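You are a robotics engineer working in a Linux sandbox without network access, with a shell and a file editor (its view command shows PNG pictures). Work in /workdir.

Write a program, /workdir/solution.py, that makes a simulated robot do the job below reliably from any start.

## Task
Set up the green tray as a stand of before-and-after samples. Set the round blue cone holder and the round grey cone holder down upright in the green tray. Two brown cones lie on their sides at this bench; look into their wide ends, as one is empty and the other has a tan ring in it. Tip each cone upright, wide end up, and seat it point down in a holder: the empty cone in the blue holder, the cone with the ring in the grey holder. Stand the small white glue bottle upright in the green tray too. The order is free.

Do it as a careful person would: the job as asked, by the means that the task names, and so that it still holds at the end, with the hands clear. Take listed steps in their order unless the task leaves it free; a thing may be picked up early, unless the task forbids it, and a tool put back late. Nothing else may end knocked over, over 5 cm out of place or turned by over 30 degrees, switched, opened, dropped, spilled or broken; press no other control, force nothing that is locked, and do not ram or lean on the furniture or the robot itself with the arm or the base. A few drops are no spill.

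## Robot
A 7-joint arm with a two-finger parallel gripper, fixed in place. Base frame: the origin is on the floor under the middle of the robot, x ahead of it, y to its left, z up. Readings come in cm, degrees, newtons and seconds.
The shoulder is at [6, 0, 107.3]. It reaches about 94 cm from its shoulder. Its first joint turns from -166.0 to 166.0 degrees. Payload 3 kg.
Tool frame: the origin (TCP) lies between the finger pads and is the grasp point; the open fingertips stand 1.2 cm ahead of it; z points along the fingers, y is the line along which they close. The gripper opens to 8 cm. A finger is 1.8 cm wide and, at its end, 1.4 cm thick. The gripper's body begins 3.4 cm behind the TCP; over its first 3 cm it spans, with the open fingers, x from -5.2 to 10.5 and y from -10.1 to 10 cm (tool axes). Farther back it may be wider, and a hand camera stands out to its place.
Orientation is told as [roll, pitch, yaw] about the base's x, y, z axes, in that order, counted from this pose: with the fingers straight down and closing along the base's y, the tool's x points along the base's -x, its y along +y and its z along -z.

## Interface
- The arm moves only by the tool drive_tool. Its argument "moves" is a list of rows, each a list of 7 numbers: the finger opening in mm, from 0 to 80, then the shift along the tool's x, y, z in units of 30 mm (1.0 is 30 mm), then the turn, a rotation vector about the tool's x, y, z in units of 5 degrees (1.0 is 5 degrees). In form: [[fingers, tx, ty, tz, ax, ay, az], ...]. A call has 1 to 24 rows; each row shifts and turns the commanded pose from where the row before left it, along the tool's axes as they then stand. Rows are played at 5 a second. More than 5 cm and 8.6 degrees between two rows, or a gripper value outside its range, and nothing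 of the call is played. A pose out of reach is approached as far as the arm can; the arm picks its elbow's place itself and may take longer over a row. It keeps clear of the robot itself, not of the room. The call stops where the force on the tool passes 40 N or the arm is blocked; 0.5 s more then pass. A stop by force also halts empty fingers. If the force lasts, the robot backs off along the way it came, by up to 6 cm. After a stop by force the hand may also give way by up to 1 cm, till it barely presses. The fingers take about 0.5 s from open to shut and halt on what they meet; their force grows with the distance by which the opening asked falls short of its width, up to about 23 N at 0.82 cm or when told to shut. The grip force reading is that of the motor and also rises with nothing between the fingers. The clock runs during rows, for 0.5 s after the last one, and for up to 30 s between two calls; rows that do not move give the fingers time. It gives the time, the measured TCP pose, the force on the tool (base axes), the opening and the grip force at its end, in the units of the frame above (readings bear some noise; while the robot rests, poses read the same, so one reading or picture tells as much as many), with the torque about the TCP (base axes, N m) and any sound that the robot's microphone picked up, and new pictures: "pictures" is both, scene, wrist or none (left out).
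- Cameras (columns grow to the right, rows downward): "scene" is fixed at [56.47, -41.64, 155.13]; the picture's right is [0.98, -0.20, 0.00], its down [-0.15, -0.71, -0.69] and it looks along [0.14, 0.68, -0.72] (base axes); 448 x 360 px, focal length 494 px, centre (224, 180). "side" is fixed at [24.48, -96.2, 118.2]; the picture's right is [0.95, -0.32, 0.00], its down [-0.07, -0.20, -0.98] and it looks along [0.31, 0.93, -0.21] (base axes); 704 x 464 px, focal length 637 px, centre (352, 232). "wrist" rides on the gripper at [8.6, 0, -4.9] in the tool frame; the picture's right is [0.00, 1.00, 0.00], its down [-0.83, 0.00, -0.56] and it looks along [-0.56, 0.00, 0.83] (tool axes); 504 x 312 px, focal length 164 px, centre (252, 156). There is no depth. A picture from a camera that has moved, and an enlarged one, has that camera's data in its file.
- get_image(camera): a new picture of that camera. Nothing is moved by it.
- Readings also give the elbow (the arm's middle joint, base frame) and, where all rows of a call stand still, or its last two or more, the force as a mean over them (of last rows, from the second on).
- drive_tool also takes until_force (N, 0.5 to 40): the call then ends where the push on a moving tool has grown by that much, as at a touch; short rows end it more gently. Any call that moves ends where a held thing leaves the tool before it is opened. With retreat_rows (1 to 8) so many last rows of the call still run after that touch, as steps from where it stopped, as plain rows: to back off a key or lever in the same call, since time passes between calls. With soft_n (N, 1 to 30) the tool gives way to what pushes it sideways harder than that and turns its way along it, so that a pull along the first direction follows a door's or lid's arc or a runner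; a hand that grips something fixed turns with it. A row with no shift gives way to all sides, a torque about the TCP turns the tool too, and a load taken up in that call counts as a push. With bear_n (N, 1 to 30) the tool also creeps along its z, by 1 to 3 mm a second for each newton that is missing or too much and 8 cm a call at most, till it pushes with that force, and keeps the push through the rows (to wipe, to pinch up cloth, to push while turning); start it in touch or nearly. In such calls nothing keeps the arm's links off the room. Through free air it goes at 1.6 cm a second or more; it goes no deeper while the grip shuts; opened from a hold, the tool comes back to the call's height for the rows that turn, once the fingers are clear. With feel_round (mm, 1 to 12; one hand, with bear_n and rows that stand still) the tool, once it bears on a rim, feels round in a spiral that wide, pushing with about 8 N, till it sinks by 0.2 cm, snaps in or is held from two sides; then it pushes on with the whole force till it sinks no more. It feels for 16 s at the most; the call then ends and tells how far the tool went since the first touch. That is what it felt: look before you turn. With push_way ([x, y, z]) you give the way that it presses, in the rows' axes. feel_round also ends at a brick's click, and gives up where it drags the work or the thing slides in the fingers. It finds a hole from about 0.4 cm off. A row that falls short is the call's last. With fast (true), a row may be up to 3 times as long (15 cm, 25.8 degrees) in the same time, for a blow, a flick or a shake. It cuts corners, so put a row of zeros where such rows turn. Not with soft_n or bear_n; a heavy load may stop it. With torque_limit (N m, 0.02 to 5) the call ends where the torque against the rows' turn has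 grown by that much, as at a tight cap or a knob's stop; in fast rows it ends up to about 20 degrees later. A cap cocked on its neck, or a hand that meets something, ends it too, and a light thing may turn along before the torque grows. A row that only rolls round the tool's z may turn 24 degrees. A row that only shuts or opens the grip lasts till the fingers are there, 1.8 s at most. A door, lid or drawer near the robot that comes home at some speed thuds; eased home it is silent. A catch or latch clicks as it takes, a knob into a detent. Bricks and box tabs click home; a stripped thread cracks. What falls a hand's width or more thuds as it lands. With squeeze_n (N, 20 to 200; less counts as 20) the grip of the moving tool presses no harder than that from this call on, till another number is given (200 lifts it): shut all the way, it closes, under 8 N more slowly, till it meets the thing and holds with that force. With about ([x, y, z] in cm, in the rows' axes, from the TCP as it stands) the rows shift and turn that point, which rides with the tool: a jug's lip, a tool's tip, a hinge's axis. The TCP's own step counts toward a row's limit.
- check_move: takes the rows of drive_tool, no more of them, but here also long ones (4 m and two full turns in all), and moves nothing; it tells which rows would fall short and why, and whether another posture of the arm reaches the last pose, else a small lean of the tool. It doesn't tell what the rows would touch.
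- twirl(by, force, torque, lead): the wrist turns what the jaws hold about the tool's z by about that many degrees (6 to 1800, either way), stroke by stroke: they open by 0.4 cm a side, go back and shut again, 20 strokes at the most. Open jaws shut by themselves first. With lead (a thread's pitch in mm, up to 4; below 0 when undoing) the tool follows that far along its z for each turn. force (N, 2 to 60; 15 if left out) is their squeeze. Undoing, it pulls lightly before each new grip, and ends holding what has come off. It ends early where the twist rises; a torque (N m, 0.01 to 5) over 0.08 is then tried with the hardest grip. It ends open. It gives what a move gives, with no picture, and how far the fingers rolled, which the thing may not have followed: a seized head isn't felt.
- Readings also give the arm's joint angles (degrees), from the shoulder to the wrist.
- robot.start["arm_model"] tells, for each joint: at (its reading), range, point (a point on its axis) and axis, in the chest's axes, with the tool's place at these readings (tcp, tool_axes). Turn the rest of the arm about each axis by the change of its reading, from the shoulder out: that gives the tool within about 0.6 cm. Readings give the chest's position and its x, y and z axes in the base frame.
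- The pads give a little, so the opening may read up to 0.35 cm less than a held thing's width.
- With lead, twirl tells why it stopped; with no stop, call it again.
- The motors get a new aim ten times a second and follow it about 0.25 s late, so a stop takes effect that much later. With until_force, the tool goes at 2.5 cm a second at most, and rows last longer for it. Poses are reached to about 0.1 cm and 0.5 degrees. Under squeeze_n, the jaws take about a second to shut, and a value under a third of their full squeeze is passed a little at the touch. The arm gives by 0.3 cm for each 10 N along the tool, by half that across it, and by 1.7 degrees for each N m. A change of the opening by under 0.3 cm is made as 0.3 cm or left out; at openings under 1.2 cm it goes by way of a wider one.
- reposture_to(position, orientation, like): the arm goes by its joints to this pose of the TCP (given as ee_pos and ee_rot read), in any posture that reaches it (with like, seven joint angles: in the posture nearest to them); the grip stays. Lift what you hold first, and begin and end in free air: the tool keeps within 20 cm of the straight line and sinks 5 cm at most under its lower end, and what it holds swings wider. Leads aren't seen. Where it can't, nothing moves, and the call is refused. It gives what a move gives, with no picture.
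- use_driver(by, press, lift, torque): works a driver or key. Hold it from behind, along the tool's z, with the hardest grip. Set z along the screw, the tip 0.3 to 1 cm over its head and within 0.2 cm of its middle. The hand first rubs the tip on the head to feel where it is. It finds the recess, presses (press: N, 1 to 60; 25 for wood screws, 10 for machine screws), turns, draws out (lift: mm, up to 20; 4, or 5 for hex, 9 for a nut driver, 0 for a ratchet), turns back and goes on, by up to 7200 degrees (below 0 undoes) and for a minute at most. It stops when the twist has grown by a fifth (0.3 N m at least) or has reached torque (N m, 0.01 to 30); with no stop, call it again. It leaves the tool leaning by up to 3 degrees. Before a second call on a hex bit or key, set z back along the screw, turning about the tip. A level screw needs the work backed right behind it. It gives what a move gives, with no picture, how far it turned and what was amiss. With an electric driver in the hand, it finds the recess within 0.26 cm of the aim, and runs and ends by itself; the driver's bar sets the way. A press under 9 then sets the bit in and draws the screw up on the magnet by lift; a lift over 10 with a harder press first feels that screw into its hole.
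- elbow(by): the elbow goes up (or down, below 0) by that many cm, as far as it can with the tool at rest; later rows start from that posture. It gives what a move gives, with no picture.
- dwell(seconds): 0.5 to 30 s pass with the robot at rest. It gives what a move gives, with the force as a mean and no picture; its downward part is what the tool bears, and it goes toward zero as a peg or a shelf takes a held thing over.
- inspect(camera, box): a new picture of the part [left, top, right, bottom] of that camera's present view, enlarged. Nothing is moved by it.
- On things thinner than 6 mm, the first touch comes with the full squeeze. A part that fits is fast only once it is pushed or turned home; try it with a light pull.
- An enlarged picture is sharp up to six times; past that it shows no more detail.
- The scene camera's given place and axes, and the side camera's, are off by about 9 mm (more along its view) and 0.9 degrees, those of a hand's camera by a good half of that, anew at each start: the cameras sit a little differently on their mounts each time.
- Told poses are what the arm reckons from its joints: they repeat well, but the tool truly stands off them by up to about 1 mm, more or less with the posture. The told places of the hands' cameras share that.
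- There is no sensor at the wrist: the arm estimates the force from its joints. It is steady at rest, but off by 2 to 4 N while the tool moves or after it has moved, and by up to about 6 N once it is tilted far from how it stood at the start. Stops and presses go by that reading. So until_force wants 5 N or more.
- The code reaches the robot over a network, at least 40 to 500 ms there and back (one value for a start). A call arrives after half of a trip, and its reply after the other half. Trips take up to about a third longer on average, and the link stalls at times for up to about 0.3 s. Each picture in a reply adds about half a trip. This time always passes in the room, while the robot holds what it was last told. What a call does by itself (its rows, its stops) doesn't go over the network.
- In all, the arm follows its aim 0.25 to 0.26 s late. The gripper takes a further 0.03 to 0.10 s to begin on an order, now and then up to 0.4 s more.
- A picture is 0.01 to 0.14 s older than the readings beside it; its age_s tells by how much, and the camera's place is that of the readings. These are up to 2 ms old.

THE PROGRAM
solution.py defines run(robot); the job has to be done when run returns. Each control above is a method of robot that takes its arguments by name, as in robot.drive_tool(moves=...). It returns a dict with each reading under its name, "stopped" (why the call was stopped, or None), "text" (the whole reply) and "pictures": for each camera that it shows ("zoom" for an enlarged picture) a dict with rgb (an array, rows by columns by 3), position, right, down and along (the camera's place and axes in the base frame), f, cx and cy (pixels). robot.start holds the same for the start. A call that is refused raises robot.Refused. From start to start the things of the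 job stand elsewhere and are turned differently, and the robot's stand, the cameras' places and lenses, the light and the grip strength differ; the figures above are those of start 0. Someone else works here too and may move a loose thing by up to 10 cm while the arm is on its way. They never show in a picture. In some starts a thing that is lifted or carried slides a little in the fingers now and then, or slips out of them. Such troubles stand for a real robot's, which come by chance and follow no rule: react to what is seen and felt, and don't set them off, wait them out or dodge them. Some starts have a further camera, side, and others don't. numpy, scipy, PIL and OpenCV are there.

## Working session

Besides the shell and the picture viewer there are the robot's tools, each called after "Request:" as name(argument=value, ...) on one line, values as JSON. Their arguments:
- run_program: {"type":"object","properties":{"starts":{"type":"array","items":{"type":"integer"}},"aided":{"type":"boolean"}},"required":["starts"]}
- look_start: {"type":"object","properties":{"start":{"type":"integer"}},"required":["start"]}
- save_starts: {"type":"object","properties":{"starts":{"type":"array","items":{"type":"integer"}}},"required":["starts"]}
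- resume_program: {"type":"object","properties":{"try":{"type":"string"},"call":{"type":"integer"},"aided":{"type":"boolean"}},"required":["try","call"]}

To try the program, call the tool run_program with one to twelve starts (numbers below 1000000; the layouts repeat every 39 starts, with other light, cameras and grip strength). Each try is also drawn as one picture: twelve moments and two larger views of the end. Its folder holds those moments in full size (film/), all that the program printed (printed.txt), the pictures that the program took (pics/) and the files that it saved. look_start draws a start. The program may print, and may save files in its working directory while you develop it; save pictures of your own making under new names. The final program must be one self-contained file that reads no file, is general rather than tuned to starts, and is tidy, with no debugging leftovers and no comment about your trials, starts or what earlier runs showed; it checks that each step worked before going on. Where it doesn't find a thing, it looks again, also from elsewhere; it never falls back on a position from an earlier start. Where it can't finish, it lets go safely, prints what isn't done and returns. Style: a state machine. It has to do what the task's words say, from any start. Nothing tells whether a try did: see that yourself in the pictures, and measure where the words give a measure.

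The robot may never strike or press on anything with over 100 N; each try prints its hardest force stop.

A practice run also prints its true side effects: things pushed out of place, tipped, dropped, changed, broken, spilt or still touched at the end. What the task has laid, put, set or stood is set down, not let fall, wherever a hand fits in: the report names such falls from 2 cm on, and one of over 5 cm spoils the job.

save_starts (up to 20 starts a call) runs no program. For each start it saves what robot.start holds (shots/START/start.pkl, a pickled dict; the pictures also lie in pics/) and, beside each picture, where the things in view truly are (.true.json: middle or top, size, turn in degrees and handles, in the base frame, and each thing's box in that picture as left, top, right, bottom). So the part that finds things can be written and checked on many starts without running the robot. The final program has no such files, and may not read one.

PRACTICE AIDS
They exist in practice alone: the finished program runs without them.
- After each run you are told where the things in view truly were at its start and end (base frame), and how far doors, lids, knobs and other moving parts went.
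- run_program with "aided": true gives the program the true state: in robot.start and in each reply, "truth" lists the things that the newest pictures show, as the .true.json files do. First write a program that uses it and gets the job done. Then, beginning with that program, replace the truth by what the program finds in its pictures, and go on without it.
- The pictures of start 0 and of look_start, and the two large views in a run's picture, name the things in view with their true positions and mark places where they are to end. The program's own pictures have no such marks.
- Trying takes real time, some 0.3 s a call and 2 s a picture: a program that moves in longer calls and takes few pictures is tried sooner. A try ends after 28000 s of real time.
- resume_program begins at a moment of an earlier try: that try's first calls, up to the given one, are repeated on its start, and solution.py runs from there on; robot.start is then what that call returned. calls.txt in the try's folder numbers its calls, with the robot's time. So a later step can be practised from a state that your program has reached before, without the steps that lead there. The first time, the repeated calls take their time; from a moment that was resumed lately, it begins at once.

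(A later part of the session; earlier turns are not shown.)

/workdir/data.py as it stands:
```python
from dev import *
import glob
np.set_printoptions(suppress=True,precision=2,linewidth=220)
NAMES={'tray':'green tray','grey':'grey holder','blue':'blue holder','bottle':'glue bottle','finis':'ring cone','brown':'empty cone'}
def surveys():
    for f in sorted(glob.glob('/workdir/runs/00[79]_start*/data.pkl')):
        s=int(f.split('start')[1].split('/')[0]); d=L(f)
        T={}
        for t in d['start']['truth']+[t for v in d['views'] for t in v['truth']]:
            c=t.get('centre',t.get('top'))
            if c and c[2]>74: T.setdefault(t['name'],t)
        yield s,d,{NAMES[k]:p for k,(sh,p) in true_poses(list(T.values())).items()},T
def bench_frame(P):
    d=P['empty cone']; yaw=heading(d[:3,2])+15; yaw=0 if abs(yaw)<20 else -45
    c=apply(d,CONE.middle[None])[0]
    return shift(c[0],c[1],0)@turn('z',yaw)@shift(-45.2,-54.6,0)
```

```bash
cd /workdir && cat src/a_geometry.py src/b_vision.py
```

```text
"""Set up the green tray as a stand of before-and-after samples.

The hand camera finds the tray, the holders, the cones and the glue bottle by fitting
their known shapes to its pictures. A planner then picks, for one thing at a time, a grip
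and a place that the arm can reach without touching anything else. A holder that stands out
of reach is first drawn nearer with the point of its cone, and such a bottle is fetched by
its nozzle. A state machine carries each step out, checks it by touch and by sight, and plans
anew from what it sees.

Lengths are in cm, angles in degrees, and poses are 4 x 4 matrices in the base frame.
"""
import copy
import itertools
from collections import Counter
from dataclasses import dataclass, replace
from enum import Enum
from functools import cache, cached_property, reduce

import cv2
import numpy as np
from scipy import ndimage
from scipy.optimize import least_squares
from scipy.spatial import ConvexHull, KDTree
from scipy.spatial.transform import Rotation

BENCH_Z = 75.0
TRAY_FLOOR = 0.4                        # thickness of the tray's floor
TRAY_INNER = np.array([11.3, 13.8])     # half sides of the tray's floor
TRAY_OUTER = np.array([13.0, 15.5])     # half sides of the tray's rim
TRAY_HEIGHT = 5.0
HOLDER_HEIGHT = 5.2
BOTTLE_FOOT = 1.3                       # about how far the edge of the bottle's foot is from its axis
BAG_HEIGHT = 16.0
CONE_LENGTH = 9.9
CONE_SLOPE = 19.0                       # between a cone's axis and its flats
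CONE_SEAT = 0.45                        # height of a seated cone's point over the holder's foot
PAD_MIDDLE = 0.28                       # the pads' middle lies this far ahead of the TCP
FULL_OPENING = 8.0
HOVER = 11.0                            # the hand comes in and leaves this far along its fingers
HORIZON = 3.0                           # clearances beyond this count as ample
UP = np.array([0.0, 0.0, 1.0])


def remembered(method):
    """Keeps a method's results in its object's memory, so that they are freed along with the object."""
    def look_up(self, *arguments):
        results = self.memory.setdefault(method.__name__, {})
        if arguments not in results:
            results[arguments] = method(self, *arguments)
        return results[arguments]

    return look_up


# ---------------------------------------------------------------- poses

def shift(x=0.0, y=0.0, z=0.0):
    """Translations; the arguments may be arrays."""
    xyz = np.stack(np.broadcast_arrays(x, y, z), -1)
    pose = np.tile(np.eye(4), xyz.shape[:-1] + (1, 1))
    pose[..., :3, 3] = xyz
    return pose


def twist(rotvec):
    """Rotations by vectors in degrees."""
    rotvec = np.asarray(rotvec, float)
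    pose = shift(np.zeros(rotvec.shape[:-1]))
    matrix = Rotation.from_rotvec(rotvec.reshape(-1, 3), degrees=True).as_matrix()
    pose[..., :3, :3] = matrix.reshape(rotvec.shape[:-1] + (3, 3))
    return pose


def turn(axis, angle):
    """Rotations about the axis 'x', 'y' or 'z'; the angle may be an array."""
    return twist(np.multiply.outer(angle, np.eye(3)["xyz".index(axis)]))


def inverse(pose):
    return np.linalg.inv(pose)


def apply(pose, points):
    """Points (P, 3) moved by one pose or by a stack of poses."""
    return points @ np.swapaxes(pose[..., :3, :3], -1, -2) + pose[..., None, :3, 3]


def unit(vectors):
    return vectors / np.maximum(np.linalg.norm(vectors, axis=-1, keepdims=True), 1e-9)


def dot(a, b):
    return np.sum(a * b, -1)


def heading(vector):
    return np.degrees(np.arctan2(vector[..., 1], vector[..., 0]))


def wrap(angle, middle=0.0):
    return (angle - middle + 180.0) % 360.0 - 180.0 + middle


def lean(pose):
    """Angle between a pose's z axis and the vertical."""
    return np.degrees(np.arccos(np.clip(pose[..., 2, 2], -1.0, 1.0)))


def difference(a, b):
    """Distance and angle between two poses."""
    angle = np.degrees(Rotation.from_matrix(a[:3, :3].T @ b[:3, :3]).magnitude())
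    return np.linalg.norm(a[:3, 3] - b[:3, 3]), angle


def grid(*axes):
    """All combinations of the given values, as one array for each axis."""
    return [a.ravel() for a in np.meshgrid(*axes, indexing="ij")]


FINGERS_DOWN = turn("y", 180.0)


# ---------------------------------------------------------------- shapes

def oval(half_x, z, half_y=None, corners=24):
    angle = np.linspace(0.0, 2 * np.pi, corners, endpoint=False)
    return np.column_stack([half_x * np.cos(angle), (half_y or half_x) * np.sin(angle),
                            np.full(corners, z)])


def box(xs, ys, zs):
    return np.column_stack(grid(xs, ys, zs)).astype(float)


def rounded_rectangle(half, radius, z):
    points = oval(radius, z) @ turn("z", 7.5)[:3, :3]
    points[:, :2] += np.sign(points[:, :2]) * (half - radius)
    return points


def thinned(points, spacing):
    """One of the points for each cell of the given spacing."""
    return points[np.unique((points / spacing).round(), axis=0, return_index=True)[1]]


def surface_points(triangles, spacing):
    """Points spread over triangles."""
    points = []
    for a, b, c in triangles:
        count = int(2 * max(np.linalg.norm(b - a), np.linalg.norm(c - a)) / spacing) + 2
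        u, v = grid(*[np.linspace(0.0, 1.0, count)] * 2)
        points.append((a + np.outer(u, b - a) + np.outer(v, c - a))[u + v < 1.001])
    return thinned(np.vstack([np.vstack(triangles)] + points), spacing)


class Shape:
    """A union of convex parts, each given by its corners.

    The parts give the outline in a picture. Creases are level loops that show as edges from
    above. Solids, where given, stand in for the parts when clearances are worked out.
    """
    CELL = 0.25

    def __init__(self, parts, creases=(), solids=None):
        self.parts, self.creases = parts, creases
        self.solids = solids or parts
        self.corners = np.vstack(parts)
        self.middle = (self.corners.min(0) + self.corners.max(0)) / 2
        self.radius = np.linalg.norm(self.corners - self.middle, axis=1).max()
        self.origin = self.corners.min(0) - HORIZON

    @cached_property
    def points(self):
        return surface_points([t for s in self.solids for t in s[ConvexHull(s).simplices]], 0.8)

    @cached_property
    def planes(self):
        return [np.unique(ConvexHull(s).equations.round(4), axis=0).astype(np.float32) for s in self.solids]

    @cached_property
    def field(self):
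        """The distance from the shape on a grid round it, erring low near edges."""
        x, y, z = np.ix_(*[np.arange(low, high + HORIZON + self.CELL, self.CELL, dtype=np.float32)
                           for low, high in zip(self.origin, self.corners.max(0))])
        field = np.float32(HORIZON)
        for planes in self.planes:
            heights = (a * x + b * y + (c * z + d) for a, b, c, d in planes)
            field = np.minimum(field, reduce(np.maximum, heights))
        return field

    def gaps(self, poses, points):
        """The least distance from the shape, at each pose, to any of the points."""
        to_cells = (shift(*(0.5 - self.origin / self.CELL))
                    @ np.diag([1 / self.CELL] * 3 + [1.0]) @ inverse(poses)).astype(np.float32)
        points = np.column_stack([points, np.ones(len(points))]).astype(np.float32).T
        last = np.array(self.field.shape, np.float32)[:, None] - 1
        gaps = np.full(len(poses), HORIZON)
        for first in range(0, len(poses) if points.size else 0, 64):
            cells = np.clip(to_cells[first:first + 64, :3] @ points, 0, last).astype(np.int32)
            gaps[first:first + 64] = self.field[cells[:, 0], cells[:, 1], cells[:, 2]].min(1)
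        return gaps

    def hides(self, pose, eye, points, margin=0.2):
        """Whether the shape stands between an eye and each point."""
        local = apply(inverse(pose), np.vstack([eye, points]))
        hidden = np.zeros(len(points), bool)
        for planes in self.planes:
            slope = (local[1:] - local[0]) @ planes[:, :3].T + 1e-9
            crossing = (margin - planes[:, :3] @ local[0] - planes[:, 3]) / slope
            enters = np.where(slope < 0, crossing, 0.0).max(1, initial=0.0)
            hidden |= enters < np.where(slope > 0, crossing, 1.0).min(1, initial=1.0)
        return hidden

    def middle_at(self, pose):
        return apply(pose, self.middle[None])[0]

    def lowest(self, poses):
        return reduce(np.minimum, (poses[..., 2, :3] @ corner for corner in self.corners)) + poses[..., 2, 3]


def solid(*corner_sets):
    return np.vstack(corner_sets)


def tray_walls():
    walls = []
    for (along, across), side in itertools.product([(0, 1), (1, 0)], (-1, 1)):
        low = box([side * TRAY_INNER[across]], [-TRAY_INNER[along], TRAY_INNER[along]], [TRAY_FLOOR])
        high = box(side * (TRAY_OUTER[across] - np.array([0.0, 0.9])),
                   [-TRAY_OUTER[along], TRAY_OUTER[along]], [TRAY_HEIGHT])
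        walls.append(solid(low, high)[:, [across, along, 2]])
    return walls


TRAY = Shape([solid(rounded_rectangle(TRAY_INNER + 0.4, 1.6, 0.0),
                    rounded_rectangle(TRAY_OUTER, 2.0, TRAY_HEIGHT - 0.3),
                    rounded_rectangle(TRAY_OUTER, 2.0, TRAY_HEIGHT))], solids=tray_walls())
HOLDER = Shape([solid(oval(4.0, 0.0), oval(4.0, 0.65), oval(2.85, 1.1)),
                solid(oval(2.85, 1.1), oval(2.77, HOLDER_HEIGHT))],
               creases=[oval(2.15, HOLDER_HEIGHT, corners=6), oval(2.75, HOLDER_HEIGHT)])
CONE = Shape([solid(oval(0.17, 0.0, corners=6), oval(4.05, CONE_LENGTH, corners=6))])
BOTTLE = Shape([solid(oval(1.55, 0.0, 1.0), oval(1.7, 0.2, 1.15), oval(1.7, 4.4, 1.15),
                      oval(1.45, 5.4, 1.0), oval(0.65, 6.25, 0.6)),
                solid(oval(0.77, 6.3), oval(0.77, 7.2), oval(0.38, 7.5)),
                solid(oval(0.38, 7.5, corners=12), oval(0.12, 10.8, corners=12))])


def fingertip(opening, side):
    ys = side * (opening / 2 + np.array([0.0, 1.4]))
    return solid(box([-0.9, 0.9], ys, [-0.65, 0.9]), box([-0.6, 0.6], ys, [1.2]))


def finger_shank(opening, side):
    return solid(box([-0.9, 0.9], side * (opening / 2 + np.array([0.6, 1.5])), [-0.65]),
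                 box([-1.05, 1.05], side * (opening / 2 + np.array([0.9, 2.65])), [-2.3, -3.4]))


def fingers(opening):
    return [part(opening, side) for part in (fingertip, finger_shank) for side in (-1, 1)]


HAND_BODY = Shape([
    solid(box([-1.9, 1.9], [-9.7, 9.7], [-3.4]), box([-2.3, 2.3], [-10.3, 10.3], [-4.6]),
          box([-3.1, 3.1], [-10.1, 10.1], [-10.8])),                                      # palm
    box([-5.3, -2.0], [-1.7, 1.7], [-4.2, -8.2]),                                         # counterweight
    box([7.4, 11.2], [-1.4, 1.4], [-4.6, -8.2]),                                          # camera
    solid(box([2.5], [-0.6, 0.6], [-8.6, -9.9]), box([8.5], [-0.6, 0.6], [-6.4, -7.7])),  # its rod
    solid(oval(4.6, -10.5, corners=12), oval(4.6, -15.5, corners=12),
          box([-2.8, 2.8], [-9.3], [-10.5, -15.5])),                                      # last link
    solid(oval(4.6, -15.5, corners=12), oval(4.6, -29.0, corners=12))])                   # last joint
HAND = Shape(HAND_BODY.parts + fingers(FULL_OPENING))
HAND_ON_ITS_WAY_IN = Shape([solid(part, part - HOVER * UP) for part in HAND.parts])


# ---------------------------------------------------------------- pictures

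# A colour has one or more shades: log brightness, log red over green and log blue over green,
# and then the spreads of these.
GREEN = ((3.8, -0.5, -0.41, 0.9, 0.19, 0.17),)
BLUE = ((3.9, -0.2, 0.27, 0.6, 0.17, 0.14),         # on the bench
        (3.5, -0.46, 0.32, 0.55, 0.17, 0.15))       # and in the tray's shade
GREY = ((4.05, 0.0, -0.11, 0.5, 0.12, 0.12), (3.55, -0.14, -0.11, 0.45, 0.14, 0.13))
WHITE = ((4.9, 0.08, -0.13, 0.55, 0.14, 0.13), (4.55, -0.06, -0.09, 0.45, 0.13, 0.12))
WOOD = ((4.1, 0.42, -0.57, 0.7, 0.12, 0.11),)
BLACK = ((2.7, -0.03, -0.05, 0.65, 0.2, 0.22),)
BROWN = ((3.5, 0.34, -0.2, 0.6, 0.19, 0.2),         # a cone's outside,
         (2.5, 0.45, -0.24, 0.6, 0.27, 0.22),       # its inside
         (3.9, 0.25, -0.36, 0.45, 0.12, 0.1))       # and the ring
BARE_BENCH = np.array([4.87, 0.145, -0.11])     # in the light that these colours hold for
BENCH_AND_FLOOR = np.array([4.65, 0.08, -0.1])
BORDER_COLOURS = {TRAY: GREEN, CONE: BROWN}     # these tell a thing's outline from its inner edges
TINT_GAIN = 2.5                                 # edges in tint are far less noisy than in brightness


@cache
def hand_in_view(opening):
    return Shape(HAND_BODY.parts[:1] + fingers(opening))


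class View:
    """A picture and its camera. A hand camera's picture also knows where the hand is."""

    def __init__(self, picture, mount=None, opening=FULL_OPENING):
        self.rgb = picture["rgb"]
        self.size = np.array(self.rgb.shape[1::-1])
        self.f = picture["f"]
        self.centre = np.array([picture["cx"], picture["cy"]]) - 0.5
        self.told = shift(*picture["position"])
        axes = np.column_stack([picture[name] for name in ("right", "down", "along")])
        self.told[:3, :3] = Rotation.from_matrix(axes).as_matrix()
        self.camera = self.told
        self.tool = None if mount is None else self.told @ inverse(mount)
        self.blockers = [] if mount is None else [(hand_in_view(round(opening, 1)), self.tool)]
        smooth = cv2.GaussianBlur(np.sqrt(self.rgb.astype(np.float32) + 8.0), (0, 0), 0.8)
        grey = smooth.mean(-1, keepdims=True)
        self.contrast = grey + TINT_GAIN * (smooth - grey)
        self.grain = 0.03 + np.median(np.linalg.norm(np.diff(self.contrast, axis=1), axis=-1))
        red, green, blue = np.moveaxis(np.log(np.maximum(smooth ** 2 - 6.0, 1.0)), -1, 0)
        self.colours = np.dstack([(red + green + blue) / 3, red - green, blue - green])
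        self.memory = {}

    def project(self, points):
        """Pixels of points; those behind the camera land far outside the picture."""
        local = (points - self.camera[:3, 3]) @ self.camera[:3, :3]
        return self.centre + self.f * local[..., :2] / np.maximum(local[..., 2:], 0.5)

    def scale(self, points):
        """Pixels for each cm at points."""
        return self.f / np.maximum((points - self.camera[:3, 3]) @ self.camera[:3, 2], 0.5)

    def frames(self, pixels):
        return np.all((pixels > 2) & (pixels < self.size - 3), -1)

    def cells(self, pixels):
        """Rows and columns of the nearest pixels."""
        column, row = np.moveaxis(np.clip(pixels + 0.5, 0, self.size - 1).astype(int), -1, 0)
        return row, column

    def shows(self, points, blockers=()):
        """Whether points are in the picture and not behind the hand or the blockers."""
        shown = self.frames(self.project(points))
        for shape, pose in [*self.blockers, *blockers]:
            shown[shown] = ~shape.hides(pose, self.camera[:3, 3], points[shown])
        return shown

    def colours_at(self, points, blockers=()):
        """The colours of those points that show."""
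        return self.colours[self.cells(self.project(points[self.shows(points, blockers)]))]

    def rough_cast(self):
        """The colour cast, going by the brighter half of the picture, which is mostly bench and floor."""
        brightness = self.colours[..., 0]
        return np.median(self.colours[brightness >= np.median(brightness)], axis=0) - BENCH_AND_FLOOR

    def take_off(self, cast):
        self.colours = self.colours - np.float32(cast)
        self.memory.clear()

    @remembered
    def colour_map(self, colour):
        """How near each pixel comes to a colour, from 0 to 1."""
        offs = [(self.colours - shade[:3]) / shade[3:] for shade in np.float32(colour)]
        return np.exp(-np.min([dot(off, off) for off in offs], 0) ** 2 / 16)

    def likeness(self, colour, points):
        return self.colour_map(colour)[self.cells(self.project(points))]

    @remembered
    def edge_map(self, slack):
        """How clear an edge lies within some pixels, from 0 to 255, for each of eight directions across it."""
        gx = cv2.Sobel(self.contrast, -1, 1, 0, scale=0.125)
        gy = cv2.Sobel(self.contrast, -1, 0, 1, scale=0.125)
        strength = np.sqrt(dot(gx, gx) + dot(gy, gy)) + 1e-6
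        clarity = 255 * strength ** 2 / (strength ** 2 + (2.5 * self.grain) ** 2)
        maps = []
        for angle in np.arange(8) * np.pi / 8:
            across = np.linalg.norm(gx * np.cos(angle) + gy * np.sin(angle), axis=-1) / strength
            maps.append(cv2.dilate((clarity * across ** 8).astype(np.uint8), np.ones((2 * slack + 1,) * 2)))
        return np.array(maps)


def mean_likeness(views, colour, points, blockers=None):
    """The likeness over the views that show each point, and the number of those views."""
    shown = np.array([view.frames(view.project(points)) if blockers is None else view.shows(points, blockers)
                      for view in views])
    likeness = np.array([view.likeness(colour, points) for view in views])
    return (likeness * shown).sum(0) / np.maximum(shown.sum(0), 1), shown.sum(0)


# ---------------------------------------------------------------- fitting shapes to pictures

QUARTER_TURN = np.array([[0.0, -1.0], [1.0, 0.0]])


def loop_samples(corners, pixels, spacing):
    """Evenly spaced points along a closed loop, with their outward normals in the picture."""
    sides = np.roll(pixels, -1, 0) - pixels
    ends = np.concatenate([[0.0], np.cumsum(np.linalg.norm(sides, axis=1))])
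    count = int(np.clip(ends[-1] / spacing, 6, 240))
    where = np.interp((np.arange(count) + 0.5) * ends[-1] / count, ends, np.arange(len(ends)))
    side = np.minimum(where.astype(int), len(sides) - 1)
    points = corners[side] + (where - side)[:, None] * (np.roll(corners, -1, 0) - corners)[side]
    return points, unit(sides[side] @ QUARTER_TURN)


def outline(view, shape, pose, spacing=4.0):
    """Points of a shape (in its own frame) that show as edges, and their normals in the picture."""
    hulls = []
    for part in shape.parts:
        pixels = view.project(apply(pose, part)).astype(np.float32)
        order = cv2.convexHull(pixels, returnPoints=False).ravel()
        hulls.append((part[order], pixels[order]))
    found = []
    for corners, pixels in hulls:
        points, normals = loop_samples(corners, pixels, spacing)
        outer = np.ones(len(points), bool)
        beside = view.project(apply(pose, points)) + normals
        for _, other in hulls:
            if other is not pixels:
                outward = (np.roll(other, -1, 0) - other) @ QUARTER_TURN
                outer &= np.any(beside @ outward.T > dot(other, outward), axis=1)
        found.append((points[outer], normals[outer]))
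    for loop in shape.creases:
        if unit(view.camera[:3, 3] - apply(pose, loop).mean(0)) @ pose[:3, 2] > 0.25:
            found.append(loop_samples(loop, view.project(apply(pose, loop)), spacing))
    return tuple(np.vstack(column) for column in zip(*found))


class Edges:
    """The outline of a shape in a picture, and the sharpest edge within a span across it."""

    def __init__(self, view, shape, pose, span, blockers=()):
        points, normals = outline(view, shape, pose)
        shown = view.shows(apply(pose, points), blockers)
        self.view, self.points, self.normals, self.share = view, points[shown], normals[shown], shown.mean()
        self.pixels = view.project(apply(pose, self.points))
        self.clear = np.zeros(len(self.points), bool)
        if shown.any():
            self.scale = view.scale(apply(pose, self.points).mean(0))
            self.snap(int(np.clip(span * self.scale, 3, 24)), BORDER_COLOURS.get(shape))

    def snap(self, half, colour):
        steps = np.arange(-half - 2, half + 3)
        across = self.pixels[:, None] + steps[:, None] * self.normals[:, None]
        tangents = (self.normals @ QUARTER_TURN)[:, None]
        profile = sum(cv2.remap(self.view.contrast, (across + k * tangents).astype(np.float32), None,
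                                cv2.INTER_LINEAR) for k in (-1.5, 0.0, 1.5)) / 3
        slope = np.linalg.norm(profile[:, 2:] - profile[:, :-2], axis=-1) / 2
        left, middle, right = slope[:, :-2], slope[:, 1:-1], slope[:, 2:]
        peak = (middle >= left) & (middle >= right) & self.view.frames(across[:, 2:-2])
        merit = peak * np.sqrt(middle) * np.exp(-0.8 * (steps[2:-2] / half) ** 2)
        if colour:
            likeness = self.view.colour_map(colour)[self.view.cells(across)]
            merit *= 0.2 + np.maximum(likeness[:, :-4] - likeness[:, 4:], 0.0)
        best = np.arange(len(merit)), merit.argmax(1)
        left, middle, right = left[best], middle[best], right[best]
        fraction = np.clip(0.5 * (right - left) / np.maximum(2 * middle - left - right, 1e-6), -0.5, 0.5)
        self.pixels = self.pixels + (steps[2:-2][best[1]] + fraction)[:, None] * self.normals
        self.clear = peak[best] & (middle > 1.5 * self.view.grain)

    def misses(self, pose):
        """How many pixels the outline at a pose lies off the clear edges."""
        return dot(self.view.project(apply(pose, self.points)) - self.pixels, self.normals)[self.clear]

    def hits(self, pose):
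        return np.sum(np.abs(self.misses(pose)) < max(1.0, 0.1 * self.scale)) if self.clear.any() else 0


def small_motion(values):
    """The pose for a shift (3 values) and a rotation vector (3 values)."""
    return shift(*values[:3]) @ twist(values[3:])


# How freely a fitted thing may shift and turn, along and about the axes of its pivot.
ON_BENCH = np.array([3.0, 3.0, 0.0, 0.0, 0.0, 30.0])
IN_FINGERS = {CONE: np.array([1.0, 0.1, 1.0, 2.0, 15.0, 2.0]),
              HOLDER: np.array([1.0, 0.1, 1.0, 0.0, 0.0, 0.0]),
              BOTTLE: np.array([1.0, 0.1, 1.0, 0.0, 2.0, 0.0])}
IN_PLACE = np.array([0.15, 0.15, 0.0, 0.0, 0.0, 2.0])
IN_SEAT = np.array([0.3, 0.3, 0.1, 1.0, 1.0, 15.0])
ASKEW = {"freedom": np.array([1.5, 1.5, 1.0, 12.0, 12.0, 20.0]), "spans": (1.5, 1.0, 0.5, 0.25)}
CAMERA_PLAY = np.array([0.5, 0.5, 1.0, 0.6, 0.6, 0.6])


def best_values(misses, values, tolerance):
    """Values near zero that make the misses small. Misses well over the tolerance count little."""
    def residuals(values):
        off = misses(values) / tolerance
        return np.concatenate([tolerance * np.sign(off) * np.sqrt(np.log1p(off ** 2)), 2.0 * values])

    return least_squares(residuals, values, max_nfev=8).x


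@dataclass
class Fit:
    pose: np.ndarray
    support: float          # share of the shown outline that lies on an edge
    share: float            # how much of the outline the best picture shows
    count: int              # of the outline's points that show, in all pictures


def refine(shape, pose, views, blockers=(), freedom=ON_BENCH, pivot=None, spans=(0.8, 0.5, 0.25)):
    """Move a shape, as far as its freedom about the pivot allows, till it fits the pictures."""
    if pivot is None:
        pivot = shift(*shape.middle_at(pose))
    start, axes = inverse(pivot) @ pose, np.diag(freedom)[freedom > 0]
    amounts = np.zeros(len(axes))

    def moved(values):
        return pivot @ small_motion(values @ axes) @ start

    def misses(values):
        there = moved(values)
        return np.concatenate([e.misses(there) for e in edges])

    for span in spans:
        edges = [Edges(view, shape, moved(amounts), span, blockers) for view in views]
        amounts = best_values(misses, amounts, max(0.7, 3 * span))
    pose, count = moved(amounts), sum(len(e.points) for e in edges)
    return Fit(pose, sum(e.hits(pose) for e in edges) / max(count, 1), max(e.share for e in edges), count)


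def calibrate(views, things, error, spans):
    """Fit the hand camera's offset on its mount and the things' places to several pictures at once."""
    values = np.concatenate([error / CAMERA_PLAY, np.zeros(3 * len(things))])

    def placed(values):
        offset = small_motion(values[:6] * CAMERA_PLAY)
        for view in views:
            view.camera = view.told @ offset
        return [(shape, shift(x, y) @ shift(*pose[:3, 3]) @ turn("z", 10 * spin) @ shift(*-pose[:3, 3]) @ pose)
                for (shape, pose), (x, y, spin) in zip(things, values[6:].reshape(-1, 3))]

    def misses(values):
        now = placed(values)
        return np.concatenate([e.misses(now[k][1]) for k, e in edges])

    for span in spans:
        now = placed(values)
        edges = [(k, Edges(view, *thing, span, now[:k] + now[k + 1:]))
                 for k, thing in enumerate(now) for view in views]
        values = best_values(misses, values, max(0.6, 2 * span))
    return values[:6] * CAMERA_PLAY, [pose for _, pose in placed(values)]
```

```bash
cd /workdir && cat src/c_find.py src/h_job.py
```

```text
# ---------------------------------------------------------------- finding things

def resting(shape, tilt, turns, roll=0.0):
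    """Poses of a shape tilted on the level z = 0, with its middle over the origin."""
    tilted = turn("x", tilt) @ turn("z", roll) @ shift(*-shape.middle)
    return turn("z", turns) @ shift(z=-shape.lowest(tilted)) @ tilted


ALL_ROUND = np.arange(0.0, 360.0, 10.0)
AS_FOUND = {HOLDER: resting(HOLDER, 0.0, [0.0, 20.0, 40.0]),
            CONE: resting(CONE, 90.0 - CONE_SLOPE, ALL_ROUND),
            BOTTLE: resting(BOTTLE, 0.0, [0.0, 45.0, 90.0, 135.0])}
TOPPLED = {HOLDER: resting(HOLDER, 105.0, ALL_ROUND),
           CONE: resting(CONE, 180.0, ALL_ROUND[:6]),
           BOTTLE: resting(BOTTLE, 90.0, ALL_ROUND)}
SEATED = shift(z=CONE_SEAT) @ resting(CONE, 0.0, ALL_ROUND[:6])
PERCHED = [np.vstack([shift(z=height) @ turn("z", ALL_ROUND[::2]) @ turn("x", tilt) @ shift(*-CONE.middle)
                      for tilt in (30.0, 55.0, 80.0, 105.0)]) for height in (4.0, 7.0)]
LEVEL_STEP = 1.5
LEVELS = np.arange(0.5, 46.0, LEVEL_STEP)       # over the bench, at which furniture is looked for


def bench_grid(step, z):
    """A square grid of points round the robot, as rows and columns."""
    ticks = np.arange(-122.0, 122.0, step)
    return np.stack(np.broadcast_arrays(ticks[:, None], ticks[None], z), -1)


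def rough_tray(views):
    """The tray's pose from the largest green patch, or None if that is too small."""
    points = bench_grid(1.0, BENCH_Z + TRAY_HEIGHT - 1.0)
    green = (mean_likeness(views, GREEN, points)[0] > 0.4) & (polar(points)[0] < 100)
    labels = ndimage.label(ndimage.binary_opening(ndimage.binary_closing(green), iterations=2))[0]
    areas = np.bincount(labels.ravel(), minlength=2)[1:]
    if areas.max() < TRAY_OUTER.prod():
        return None
    middle, sides, angle = cv2.minAreaRect(points[labels == areas.argmax() + 1][:, :2].astype(np.float32))
    return shift(*middle, BENCH_Z) @ turn("z", angle + 90.0 * (sides[0] > sides[1]))


def rough_poses(shape, colour, rests, views, tiles, floor):
    """The best matches of a shape's outline and colour, within square tiles of 6 cm."""
    offsets = box(*[np.arange(-3.0, 3.0, 0.4)] * 2, [0.0])
    height = shape.middle_at(rests[0]) * UP
    core, surround = oval(0.12 * shape.radius, 0.0, corners=5), oval(1.1 * shape.radius, 0.0, corners=8)
    matches = []
    for tile in tiles:
        spots = tile + offsets
        spots[:, 2] = floor(spots)
        likeness = mean_likeness(views, colour, spots[:, None] + height + core)[0].mean(1)
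        if shape in BORDER_COLOURS:
            likeness -= mean_likeness(views, colour, spots[:, None] + height + surround)[0].mean(1) ** 2
        spots, likeness = spots[likeness > 0.4], likeness[likeness > 0.4]
        seeing = [view for view in views if view.frames(view.project(spots + height)).any()]
        for rest in rests if seeing else []:
            pose, edge, seen = shift(*spots[0]) @ rest, 0.0, 0.0
            for view in seeing:
                scale = view.scale(spots[0] + height)
                points, normals = outline(view, shape, pose, 0.7 * scale)
                pixels = view.project(apply(pose, points) + (spots - spots[0])[:, None])
                across = np.round(heading(normals) / 22.5).astype(int) % 8
                edges = view.edge_map(int(np.clip(0.28 * scale, 1, 4)))[(across, *view.cells(pixels))]
                framed = view.frames(pixels)
                edge, seen = edge + (edges * framed).mean(1), seen + framed.mean(1)
            score = edge / (seen + 1.5) * likeness ** 0.3       # a match counts more if more pictures show it
            matches.append((score.max(), shift(*spots[score.argmax()]) @ rest))
    return [pose for _, pose in sorted(matches, key=lambda match: -match[0])]


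def colour_share(shape, colour, pose, views, blockers):
    """How much of what shows of a shape has its colour; a half if nothing shows."""
    inner = apply(pose, shape.middle + 0.6 * (shape.points[::4] - shape.middle))
    likeness, count = mean_likeness(views, colour, inner, blockers)
    return likeness[count > 0].mean() if count.any() else 0.5


def search(shape, colour, rests, views, tiles, floor, blockers, tries=8, **fitting):
    """Good fits of a shape at different places in the tiles, the best first."""
    tried, fits = [], []
    for pose in rough_poses(shape, colour, rests, views, tiles, floor):
        middle = shape.middle_at(pose)
        if (sum(np.linalg.norm(middle - other) < 4.0 for other in tried) >= 2
                or any(other.gaps(there[None], middle[None])[0] < 1.0 for other, there in blockers)):
            continue
        tried.append(middle)
        fit = refine(shape, pose, views, blockers, **fitting)
        fit.support *= min(1.0, 2.0 * colour_share(shape, colour, fit.pose, views, blockers))
        fit.support *= min(1.0, np.sqrt(fit.count / 50))        # a short outline fits by chance more easily
        fits.append(fit)
        if len(tried) == tries:
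            break
    distinct = []
    for fit in sorted(fits, key=lambda fit: -fit.support):
        middles = [shape.middle_at(other.pose) for other in (fit, *distinct)]
        if fit.share > 0.5 and all(np.linalg.norm(middles[0] - other) > 4.0 for other in middles[1:]):
            distinct.append(fit)
    return distinct


def columns_of(colour, views, blockers, step, widest, least, blur=0):
    """For each cell of the bench that has a colour in all pictures, at the height where the thing is
    widest and give or take some pixels of blur, how far up over it the colour goes."""
    def alike(view, points):
        likeness = ndimage.maximum_filter(view.colour_map(colour), 2 * blur + 1)
        return likeness[view.cells(view.project(points))] > least

    feet = bench_grid(step, BENCH_Z + widest)
    taken, sightings = np.abs(polar(feet)[0] - 75.0) < 33.0, np.zeros(feet.shape[:2])
    for view in views:
        shown = view.shows(feet[taken], blockers)
        sightings[taken] += shown
        taken[taken] = alike(view, feet[taken]) | ~shown
    taken = ndimage.binary_closing(taken & (sightings > 1), iterations=round(1.5 / step))
    taken = ndimage.binary_opening(taken, np.ones((round(4.5 / step),) * 2))
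    columns = feet[taken][:, None] + (np.maximum(LEVELS, max(widest, 3.0)) - widest)[:, None] * UP
    likeness, count = mean_likeness(views, colour, columns)
    heights = np.zeros(taken.shape)
    heights[taken] = LEVEL_STEP * np.logical_and.accumulate((likeness > 0.45) | (count == 0), axis=1).sum(1)
    return heights


def shell_of(heights, step):
    """Points over the outside of columns that stand on the bench."""
    filled = LEVELS < heights[..., None]
    row, column, level = np.nonzero(filled & ~ndimage.binary_erosion(filled, border_value=1))
    return thinned(bench_grid(step, BENCH_Z)[row, column] + LEVELS[level, None] * UP, LEVEL_STEP)


def find_furniture(views, blockers):
    """Points round the tall wooden walls and the black bag that rise from the bench."""
    wall = columns_of(WOOD, views, blockers, step=0.5, widest=0.5, least=0.02, blur=2) > 15.0
    wall = np.where(ndimage.binary_closing(wall, iterations=12), np.inf, 0.0)
    bag = np.minimum(columns_of(BLACK, views, blockers, step=1.5, widest=6.5, least=0.15), BAG_HEIGHT + 0.5)
    return np.vstack([shell_of(wall, step=0.5), shell_of(bag, step=1.5)])


# ---------------------------------------------------------------- the state machine

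State = Enum("State", "SURVEY IDENTIFY PLAN APPROACH GRASP CARRY TOW PLACE SEARCH REVIEW LEAVE")
LOOKING_HEIGHT = BENCH_Z + 32.0
LAST_LOOK = 5.0                         # how far before a grip the hand stops to look again
UNTOLD_CONES = ("first cone", "second cone")
MOST_STEPS = 180


def station(radius, bearing, spin=0.0, back=0.0):
    """A tool pose high over the bench. With no spin the camera looks away from the robot."""
    return from_polar(radius, bearing, LOOKING_HEIGHT) @ turn("z", bearing + spin) @ shift(x=-back) @ FINGERS_DOWN


class Job:
    """Each state is a method that does one step and returns the next state."""

    def __init__(self, robot):
        self.robot, self.arm, self.scene = robot, Arm(robot), Scene()
        self.eyes = Eyes(robot, self.arm, self.scene)
        self.move = None                # the move under way
        self.holding = False
        self.adjustments = 0            # made to the move under way
        self.lost = {}                  # things to look for, and the points at which to look first
        self.reviewed = False
        self.stations, self.surveyed = [], []

    def run(self):
        state = State.SURVEY
        for _ in range(MOST_STEPS):
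            try:
                state = getattr(self, state.name.lower())()
            except self.robot.Refused as refusal:
                print(f"The robot refused a call: {refusal}")
                state = State.CARRY if self.holding else State.PLAN if self.scene.poses else State.LEAVE
            if state is State.LEAVE:
                break
        self.leave()

    # ---- looking

    def go(self, goal):
        """Travel with an empty hand. A twisted arm is first set right in the free air over the tray."""
        arm, points = self.arm, self.scene.points()
        if not arm.is_twisted() and arm.travel(goal, points):
            return True
        if not arm.is_twisted() or "green tray" not in self.scene.poses:
            return False
        over_tray = self.tray_stations([0.0])[0]
        arm.travel(over_tray, points)
        arm.untwist(over_tray)
        return arm.travel(goal, points)

    def look_from(self, poses, enlarged=False):
        """Pictures from each of the poses that the arm can get to."""
        views = []
        for pose in poses:
            if self.go(pose):
                views += self.eyes.look(enlarged)
        return views

    def look_at(self, point, direction):
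        for pose in viewpoints(point, direction, self.eyes.mount, self.scene.points())[:4]:
            views = self.look_from([pose])
            if views:
                return views
        return []

    def tray_stations(self, spins):
        return [station(*polar(self.scene.middle("green tray")), spin, 3.5) for spin in spins]

    def find_tray(self):
        """Place the tray roughly, then look at it from three sides. Returns those pictures."""
        overview = View(self.robot.start["pictures"]["scene"])
        overview.take_off(overview.rough_cast())
        sweep_round = (self.look_from([station(52.0, bearing)]) for bearing in (0, 45, 90, -45, -90))
        for views in itertools.chain([[overview]], sweep_round):
            looks, tray = [], rough_tray(views) if views else None
            for spin in (90.0, 0.0, -90.0):
                if tray is not None:
                    self.scene.poses["green tray"] = tray
                    looks += self.look_from(self.tray_stations([spin]))
                    tray = rough_tray(looks) if looks else None
            if tray is not None:
                self.scene.poses["green tray"] = tray
                return looks
        self.scene.poses.pop("green tray", None)
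        return []

    def survey(self):
        """Find the tray, the camera's true place on the hand, the loose things and the furniture."""
        scene, eyes = self.scene, self.eyes
        views = self.find_tray()
        if not views:
            return State.LEAVE
        eyes.calibrate_on_tray(views)
        bearing = polar(scene.middle("green tray"))[1]

        beside = {side: from_polar(*grid(np.arange(60.0, 90.0, 2.0), bearing + side * np.arange(15.0, 32.0)),
                                   BENCH_Z)[:, :3, 3] for side in (-1, 1)}
        side = max(beside, key=lambda side: mean_likeness(views, WHITE, beside[side])[0].mean())
        eyes.balance(views, beside[side])
        self.stations = [station(62.0, bearing + side * offset) for offset in (19.0, 38.0, 55.0, -19.0, -38.0)]
        views += self.look_from(self.stations[:2], enlarged=True)
        missing = ["blue holder", *UNTOLD_CONES, "grey holder", "glue bottle"]
        for _ in range(2):
            missing = [name for name in missing if not eyes.find(name, views, WHOLE_BENCH, doubt=0.12)]
            eyes.calibrate(views, (0.5, 0.3, 0.2))
        scene.furniture = find_furniture(views, scene.things())
        for name in missing:
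            self.look_for(name, eyes.hunches[name][:3])
        scene.bench = np.vstack([apply(pose, shape.corners[shape.corners[:, 2] == 0])[:, :2]
                                 for shape, pose in scene.things()])
        self.surveyed = views
        return State.IDENTIFY

    def identify(self):
        """Look into the cones' wide ends to tell the one with the ring from the empty one."""
        scene, evidence, moved = self.scene, {}, False
        for name in [name for name in UNTOLD_CONES if name in scene.poses]:
            for aside in (0.0, 40.0, -40.0):
                pose = scene.poses[name]
                mouth = apply(pose, CONE_LENGTH * UP[None])[0]
                views = self.look_at(mouth, turn("z", aside)[:3, :3] @ pose[:3, 2] + 0.5 * UP)
                sight = self.eyes.track(name, views, closely=True) if views else Sight.HIDDEN
                self.surveyed += views
                moved |= sight in (Sight.MOVED, Sight.GONE)
                if sight is Sight.GONE and not self.look_for(name, [scene.middle(name)]):
                    break
                lightness = self.eyes.ring_evidence(name, views) if sight in (Sight.SAME, Sight.MOVED) else None
                if lightness is not None:
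                    evidence[name] = lightness
                    break
        if not moved:
            self.eyes.calibrate(self.surveyed, (0.3, 0.2))
        self.surveyed = []
        darker_first = sorted(UNTOLD_CONES, key=lambda name: evidence.get(name, 0.0))
        for name, kind in zip(darker_first, ("empty cone", "ring cone")):
            if evidence and name in scene.poses:
                scene.poses[kind] = scene.poses.pop(name)
        return State.PLAN

    def look_for(self, name, points):
        """Look round each of some points from several sides, and then over the whole bench."""
        scene, eyes, handled = self.scene, self.eyes, bool(self.scene.tries)
        if name == "green tray":
            views = self.look_from(self.tray_stations((0.0, -90.0)))
            tray = rough_tray(views) if views else None
            if tray is not None:
                scene.poses[name] = refine(TRAY, tray, views, scene.things(name), spans=(2.0, 1.0, 0.3)).pose
            return tray is not None
        scene.poses.pop(name, None)
        for point in points:
            (radius, bearing), views = polar(point), []
            for spins in ((0.0, -80.0), (80.0, 160.0)):
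                poses = [shift(z=-7.0) @ station(min(radius, 74.0), bearing, spin, 6.0) for spin in spins]
                views += self.look_from(poses)
                if views and eyes.find(name, views, tiles_round(point, 20.0), disturbed=handled):
                    return True
        views = self.look_from(self.tray_stations([0.0]))
        for stations in (self.stations[:2], self.stations[2:]):
            views += self.look_from(stations, enlarged=True)
            if views and eyes.find(name, views, WHOLE_BENCH, doubt=0.05, disturbed=handled):
                return True
        return False

    def check_scene(self, views, closely):
        """Compare the pictures with the scene. Notes what is lost, and tells whether anything changed."""
        changed = False
        for name in sorted(self.scene.poses, key=lambda name: (name not in closely, name not in SEATS)):
            if not (self.holding and name == self.move.name or self.scene.is_covered(name)):
                sight = self.eyes.track(name, views, name in closely)
                changed |= sight in (Sight.MOVED, Sight.GONE)
                if sight is Sight.GONE:
                    self.lost[name] = [self.scene.middle(name)]
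        return changed

    def search(self):
        """Look for one of the lost things. None of them is trusted to be where it was."""
        for name in set(self.lost) - {"green tray"}:
            self.scene.poses.pop(name, None)
        name = next(iter(self.lost))
        if not self.look_for(name, self.lost.pop(name)):
            print(f"The {name} is not to be found.")
        return State.PLAN

    # ---- moving things

    def plan(self):
        if self.lost:
            return State.SEARCH
        self.move = Planner(self.scene).next_move()
        if self.move is None:
            return State.LEAVE if self.reviewed else State.REVIEW
        self.scene.tries[self.move.name] += 1
        self.reviewed, self.adjustments = False, 0
        return State.APPROACH

    def approach(self):
        """Hover in front of the thing and make sure of its place."""
        pick = self.move.origin @ self.move.grip
        if not self.go(pick @ shift(z=-HOVER)):
            self.scene.failures.append(pick)
            return State.PLAN
        return State.GRASP if self.aim() else State.PLAN

    def aim(self):
        """Look at the thing that is to be gripped and correct the move. Tells whether it still holds."""
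        move, before = self.move, self.scene.poses[self.move.name]
        if self.check_scene(self.eyes.look(), closely=[move.name]):
            return False
        after = self.scene.poses[move.name]
        upright = SHAPES[move.name] is not CONE and lean(after) < 10
        change = shift(*(after - before)[:3, 3]) if upright else after @ inverse(before)
        self.move = replace(move, origin=change @ move.origin)
        return True

    def grasp(self):
        """Come in along the fingers, look once more, and grip."""
        arm = self.arm
        pick = self.move.origin @ self.move.grip
        blocked = arm.move_to(pick @ shift(z=-LAST_LOOK), 2.0)
        if not blocked and not self.aim():
            arm.move_to(pick @ shift(z=-HOVER), 2.0)
            return State.PLAN
        pick = self.move.origin @ self.move.grip
        blocked = blocked or arm.move_to(pick @ shift(z=-LAST_LOOK + 0.5)) or arm.move_to(pick, until_force=14.0)
        if not blocked and arm.is_at(pick, 0.35, 3.0):
            arm.set_fingers(0.0)
            self.holding = self.has_hold()
            if self.holding:
                arm.move_to(shift(z=LIFT) @ pick, 0.5)
                return State.CARRY
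        self.scene.failures.append(pick)
        return self.let_go()

    def has_hold(self):
        """Whether the opening fits the grip. If not, the thing may still hang by a narrower part."""
        least, most = self.move.widths
        return least < self.arm.opening < most

    def carry(self):
        """Check the thing in the fingers and the place for it, and bring it over that place."""
        arm, scene, name = self.arm, self.scene, self.move.name
        if not self.has_hold():
            return self.dropped() if arm.is_empty() else State.PLACE
        views = self.eyes.look()
        self.move = self.move.slid_to(self.eyes.grip_now(name, self.move.grip, views))
        scene.poses[name] = arm.pose @ inverse(self.move.grip)
        near_goal = arm.is_at(self.move.over_goal, 5.0, 40.0)
        self.check_scene(views, closely=[SEATS.get(name)] if near_goal else [])
        self.adjustments += 1
        if self.adjustments > 8:
            return State.PLACE
        needs_target = self.move.final or self.move.pull is not None
        if needs_target and (SEATS.get(name) in self.lost or "green tray" in self.lost):
            self.move = self.move.back(scene)
        for move in set_downs(scene, self.move):
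            self.move = move
            if arm.is_at(move.over_goal, 1.2, 6.0):
                arm.move_to(move.over_goal, 0.5)
                return State.PLACE if move.pull is None else State.TOW
            before = arm.pose
            arrived = arm.travel(move.over_goal, scene.points(name), SHAPES[name], inverse(move.grip))
            if arrived or not self.has_hold():
                return State.CARRY
            scene.failures.append(move.goal @ move.grip)
            if not arm.is_at(before):
                return State.CARRY
        return State.PLACE

    def tow(self):
        """Dip the cone's point into its holder, draw that nearer, and take the cone back."""
        arm, move, holder = self.arm, self.move, SEATS[self.move.name]
        hooked = move.goal @ move.grip
        if not arm.move_to(hooked, 1.0, until_force=8.0):
            arm.move_to(move.pull @ hooked, 0.5, until_force=14.0)
        self.scene.poses[holder] = shift(*(arm.pose - hooked)[:2, 3]) @ self.scene.poses[holder]
        self.lost[holder] = [self.scene.middle(holder)]
        arm.move_to(shift(z=HOOK_DEPTH + 3.0) @ arm.pose, 0.5)
        self.move, self.adjustments = move.back(self.scene), 0
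        return State.CARRY

    def place(self):
        """Lower the thing till it bears on what is under it, and let go."""
        arm, shape = self.arm, SHAPES[self.move.name]
        held = inverse(self.move.grip)
        rest_z = self.move.goal[2, 3]
        if not arm.is_at(self.move.over_goal, 1.5, 8.0):
            rest_z = (arm.pose @ held)[2, 3] - shape.lowest(arm.pose @ held) + BENCH_Z
        for force in (6.0, 9.0):
            height = (arm.pose @ held)[2, 3] - rest_z
            arm.move_to(shift(z=-height - 2.2) @ arm.pose, 1.0, until_force=force)
            if not self.has_hold() and arm.is_empty():
                return self.dropped()
            if (arm.pose @ held)[2, 3] - rest_z < 0.4:
                break
        pose, goal, name = arm.pose @ held, self.move.goal, self.move.name
        if difference(pose, self.move.origin)[0] < 2.0:
            self.scene.failures.append(arm.pose)
        seated = name in SEATS and self.move.final and difference(pose, goal)[0] < 2.0
        self.scene.fallen.discard(name)
        self.scene.poses[name] = goal if seated else self.scene.at_rest(name, pose)
        return self.let_go()

    def let_go(self):
        """Open the fingers, back off and see where the thing is."""
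        self.arm.set_fingers(FULL_OPENING)
        self.holding = False
        self.arm.move_to(self.arm.pose @ shift(z=-HOVER), 2.0)
        self.check_scene(self.eyes.look(), closely=[self.move.name])
        return State.PLAN

    def dropped(self):
        """The thing has left the fingers: rise clear of it and look for it."""
        arm, name = self.arm, self.move.name
        print(f"The {name} slipped out of the fingers.")
        self.lost[name] = [arm.pose[:3, 3]]
        self.scene.fallen.add(name)
        self.holding = False
        arm.move_to(shift(z=max(BENCH_Z + 18.0 - arm.pose[2, 3], 2.0)) @ arm.pose)
        arm.set_fingers(FULL_OPENING)
        self.scene.poses.pop(name)
        return State.PLAN

    # ---- ending

    def review(self):
        """Look over the tray from two sides to see that all stands as it should. Whatever
        doesn't is searched for once more, in case it was taken for something else."""
        scene = self.scene
        self.reviewed = True
        scene.fallen.clear()
        views = self.look_from(self.tray_stations((0.0, -90.0)))
        if views:
            self.check_scene(views, closely=list(scene.poses))
        for name in JOBS:
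            if name not in scene.poses:
                self.lost[name] = [scene.middle("green tray")]
            elif not scene.is_done(name) and (name not in SEATS or scene.is_done(SEATS[name])):
                self.lost.setdefault(name, [])
        return State.PLAN

    def leave(self):
        if self.holding:
            self.place()
        if self.arm.pose[2, 3] < BENCH_Z + 20.0:
            self.arm.move_to(shift(z=BENCH_Z + 22.0 - self.arm.pose[2, 3]) @ self.arm.pose)
        undone = [name for name in JOBS if "green tray" not in self.scene.poses or not self.scene.is_done(name)]
        print("Not in place: " + ", ".join(undone) if undone else "The stand of samples is set up.")


def run(robot):
    Job(robot).run()
```

```bash
cd /workdir && cat v/c3.py v/c5.py v/c4.py v/lg.py; ls -la /tmp/first_pics.pkl; ls runs | tail -5
```

```text
from lg import *
from t2 import scene_of,truth
import pickle
D=pickle.load(open('/tmp/first_pics.pkl','rb')); SC={}; rows=[]
for s,d in sorted(D.items()):
    if s%39 not in SC: SC[s%39]=scene_of(truth(s%39))
    T=SC[s%39].poses['green tray']; row=[s]
    for bal in (0,1):
        o=View(d['start']['scene']); w=View(d['pics'][0],d['mount'])
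        if bal: o.take_off(o.rough_cast()); w.take_off(View(d['start']['wrist']).rough_cast())
        for v in (o,w):
            t=rough_tray([v]); row.append(99 if t is None else np.linalg.norm((t-T)[:3,3]))
    rows.append(row)
R=np.array(rows); print('none',(R[:,1:]==99).sum(0),'>6',(R[:,1:]>6).sum(0),'>3',(R[:,1:]>3).sum(0),'median',np.median(R[:,1:],0)); print(R[(R[:,1:]>6).any(1)])
from lg import *
from t2 import scene_of,truth
r=sys.argv[1]; d=RUN(r); sc=scene_of(truth(int(r.split(':')[1])%39)); T=sc.poses['green tray']; print(T[:2,3])
vs=[VIEW(r,k) for k in range(3)]; cast=View(d['start']['pictures']['wrist']).rough_cast()
for v in vs: v.take_off(cast); v.camera=v.told
rough=rough_tray(vs); print('rough',rough[:2,3],heading(rough[:3,0]), 'used',d['log'][3]['error'],d['log'][3]['poses']['green tray'][:2,3])
res=[]
for guess in rough @ shift(*grid(*[[-1.3, -0.4, 0.4, 1.3]] * 2)):
    error,(tray,)=calibrate(vs,[(TRAY,guess)],np.zeros(6),(2.0,1.2,0.6,0.3))
    res.append((refine(TRAY,tray,vs,(),IN_PLACE,spans=(0.25,)).support,error,tray))
res.sort(key=lambda x:-x[0]); last=9
for s,e,t in res:
    if abs(s-last)>0.01: print('%.3f'%s,e,t[:2,3])
    last=s
ims=[]
for v in vs: v.camera=v.told@small_motion(d['log'][3]['error']); ims.append(cv2.resize(edges_im(v,TRAY,d['log'][3]['poses']['green tray'],k=2,half=130),(430,430)))
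cv2.imwrite('a.png',np.hstack(ims))
from lg import *
r=sys.argv[1]; d=RUN(r); ims=[]
for k,e in enumerate(d['log']):
    if e['state']=='grasp' and len(ims)<8:
        v=VIEW(r,k); n=e['move']['name']; P=e['poses']
        if 'blue' not in n and 'grey' not in n: continue
        others=[(SHAPES[m],p) for m,p in P.items() if m!=n]
        f=refine(HOLDER,P[n],[v],others,ON_BENCH); print(k,n,'support %.2f share %.2f grain %.2f'%(f.support,f.share,v.grain),(f.pose-P[n])[:2,3])
        ims.append(edges_im(v,HOLDER,f.pose,others,k=2,half=75))
ims+=[0*ims[0]]*(-len(ims)%4); cv2.imwrite('a.png',np.vstack([np.hstack(ims[i:i+4]) for i in range(0,len(ims),4)]))
import sys; sys.path.insert(0,'/workdir')
from data import *
from functools import lru_cache
@lru_cache(4)
def RUN(r):
    d=L('/workdir/runs/%s_start%s/data.pkl'%tuple(r.split(':')))
    d['mount']=inverse(Arm(type('R',(),dict(start=d['start']))).pose)@View(d['start']['pictures']['wrist']).told
    return d
def VIEW(r,k):
    d=RUN(r); e=d['log'][k]; v=View(e['pic'],d['mount'],e['opening']); v.camera=v.told@small_motion(e['error'] if e['state']!='survey' else d['log'][7]['error']); return v
def TRUE(r,k): return {NAMES[n]:p for n,(sh,p) in true_poses([t for t in RUN(r)['log'][k]['truth'] if t.get('centre',t.get('top',[0,0,0]))[2]>74]).items()}
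def edges_im(v,shape,pose,others=(),k=3,half=70,span=0.25):
    e=Edges(v,shape,pose,span,others); im=cv2.resize(v.rgb[:,:,::-1],None,fx=k,fy=k,interpolation=cv2.INTER_CUBIC)
    im=(255*(im/255.)**0.7).astype(np.uint8)
    P=v.project(apply(pose,e.points)); m=dot(P-e.pixels,e.normals) if len(P) else []
    for p,c,mm in zip(P,e.clear,m): cv2.circle(im,tuple(np.round((p+0.5)*k-0.5).astype(int)),2,(0,255,0) if c and abs(mm)<max(1,0.1*e.scale) else (0,0,255) if c else (255,0,0),-1)
    c=(v.project(apply(pose,shape.middle[None])[0])*k).astype(int); h=half*k
    im=cv2.copyMakeBorder(im,h,h,h,h,0); c=np.clip(c,0,v.size*k)
    return im[c[1]:c[1]+2*h,c[0]:c[0]+2*h]
def fk(m,q):
    T=np.eye(4); pts=[]
    for a,p,ax,x in zip(m['at'],m['point'],m['axis'],q):
        p=np.array(p)+[0,0,107.3]; pts.append(apply(T,p[None])[0]); T=T@shift(*p)@twist(np.array(ax)*(x-a))@shift(*-p)
    E=shift(*(np.array(m['tcp'])+[0,0,107.3])); E[:3,:3]=np.array(m['tool_axes']).T
    return T@E,np.array(pts)
-rw-r--r-- 1 agent agent 419164851 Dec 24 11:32 /tmp/first_pics.pkl
053_start403
053_start404
053_start405
053_start406
053_start407
```

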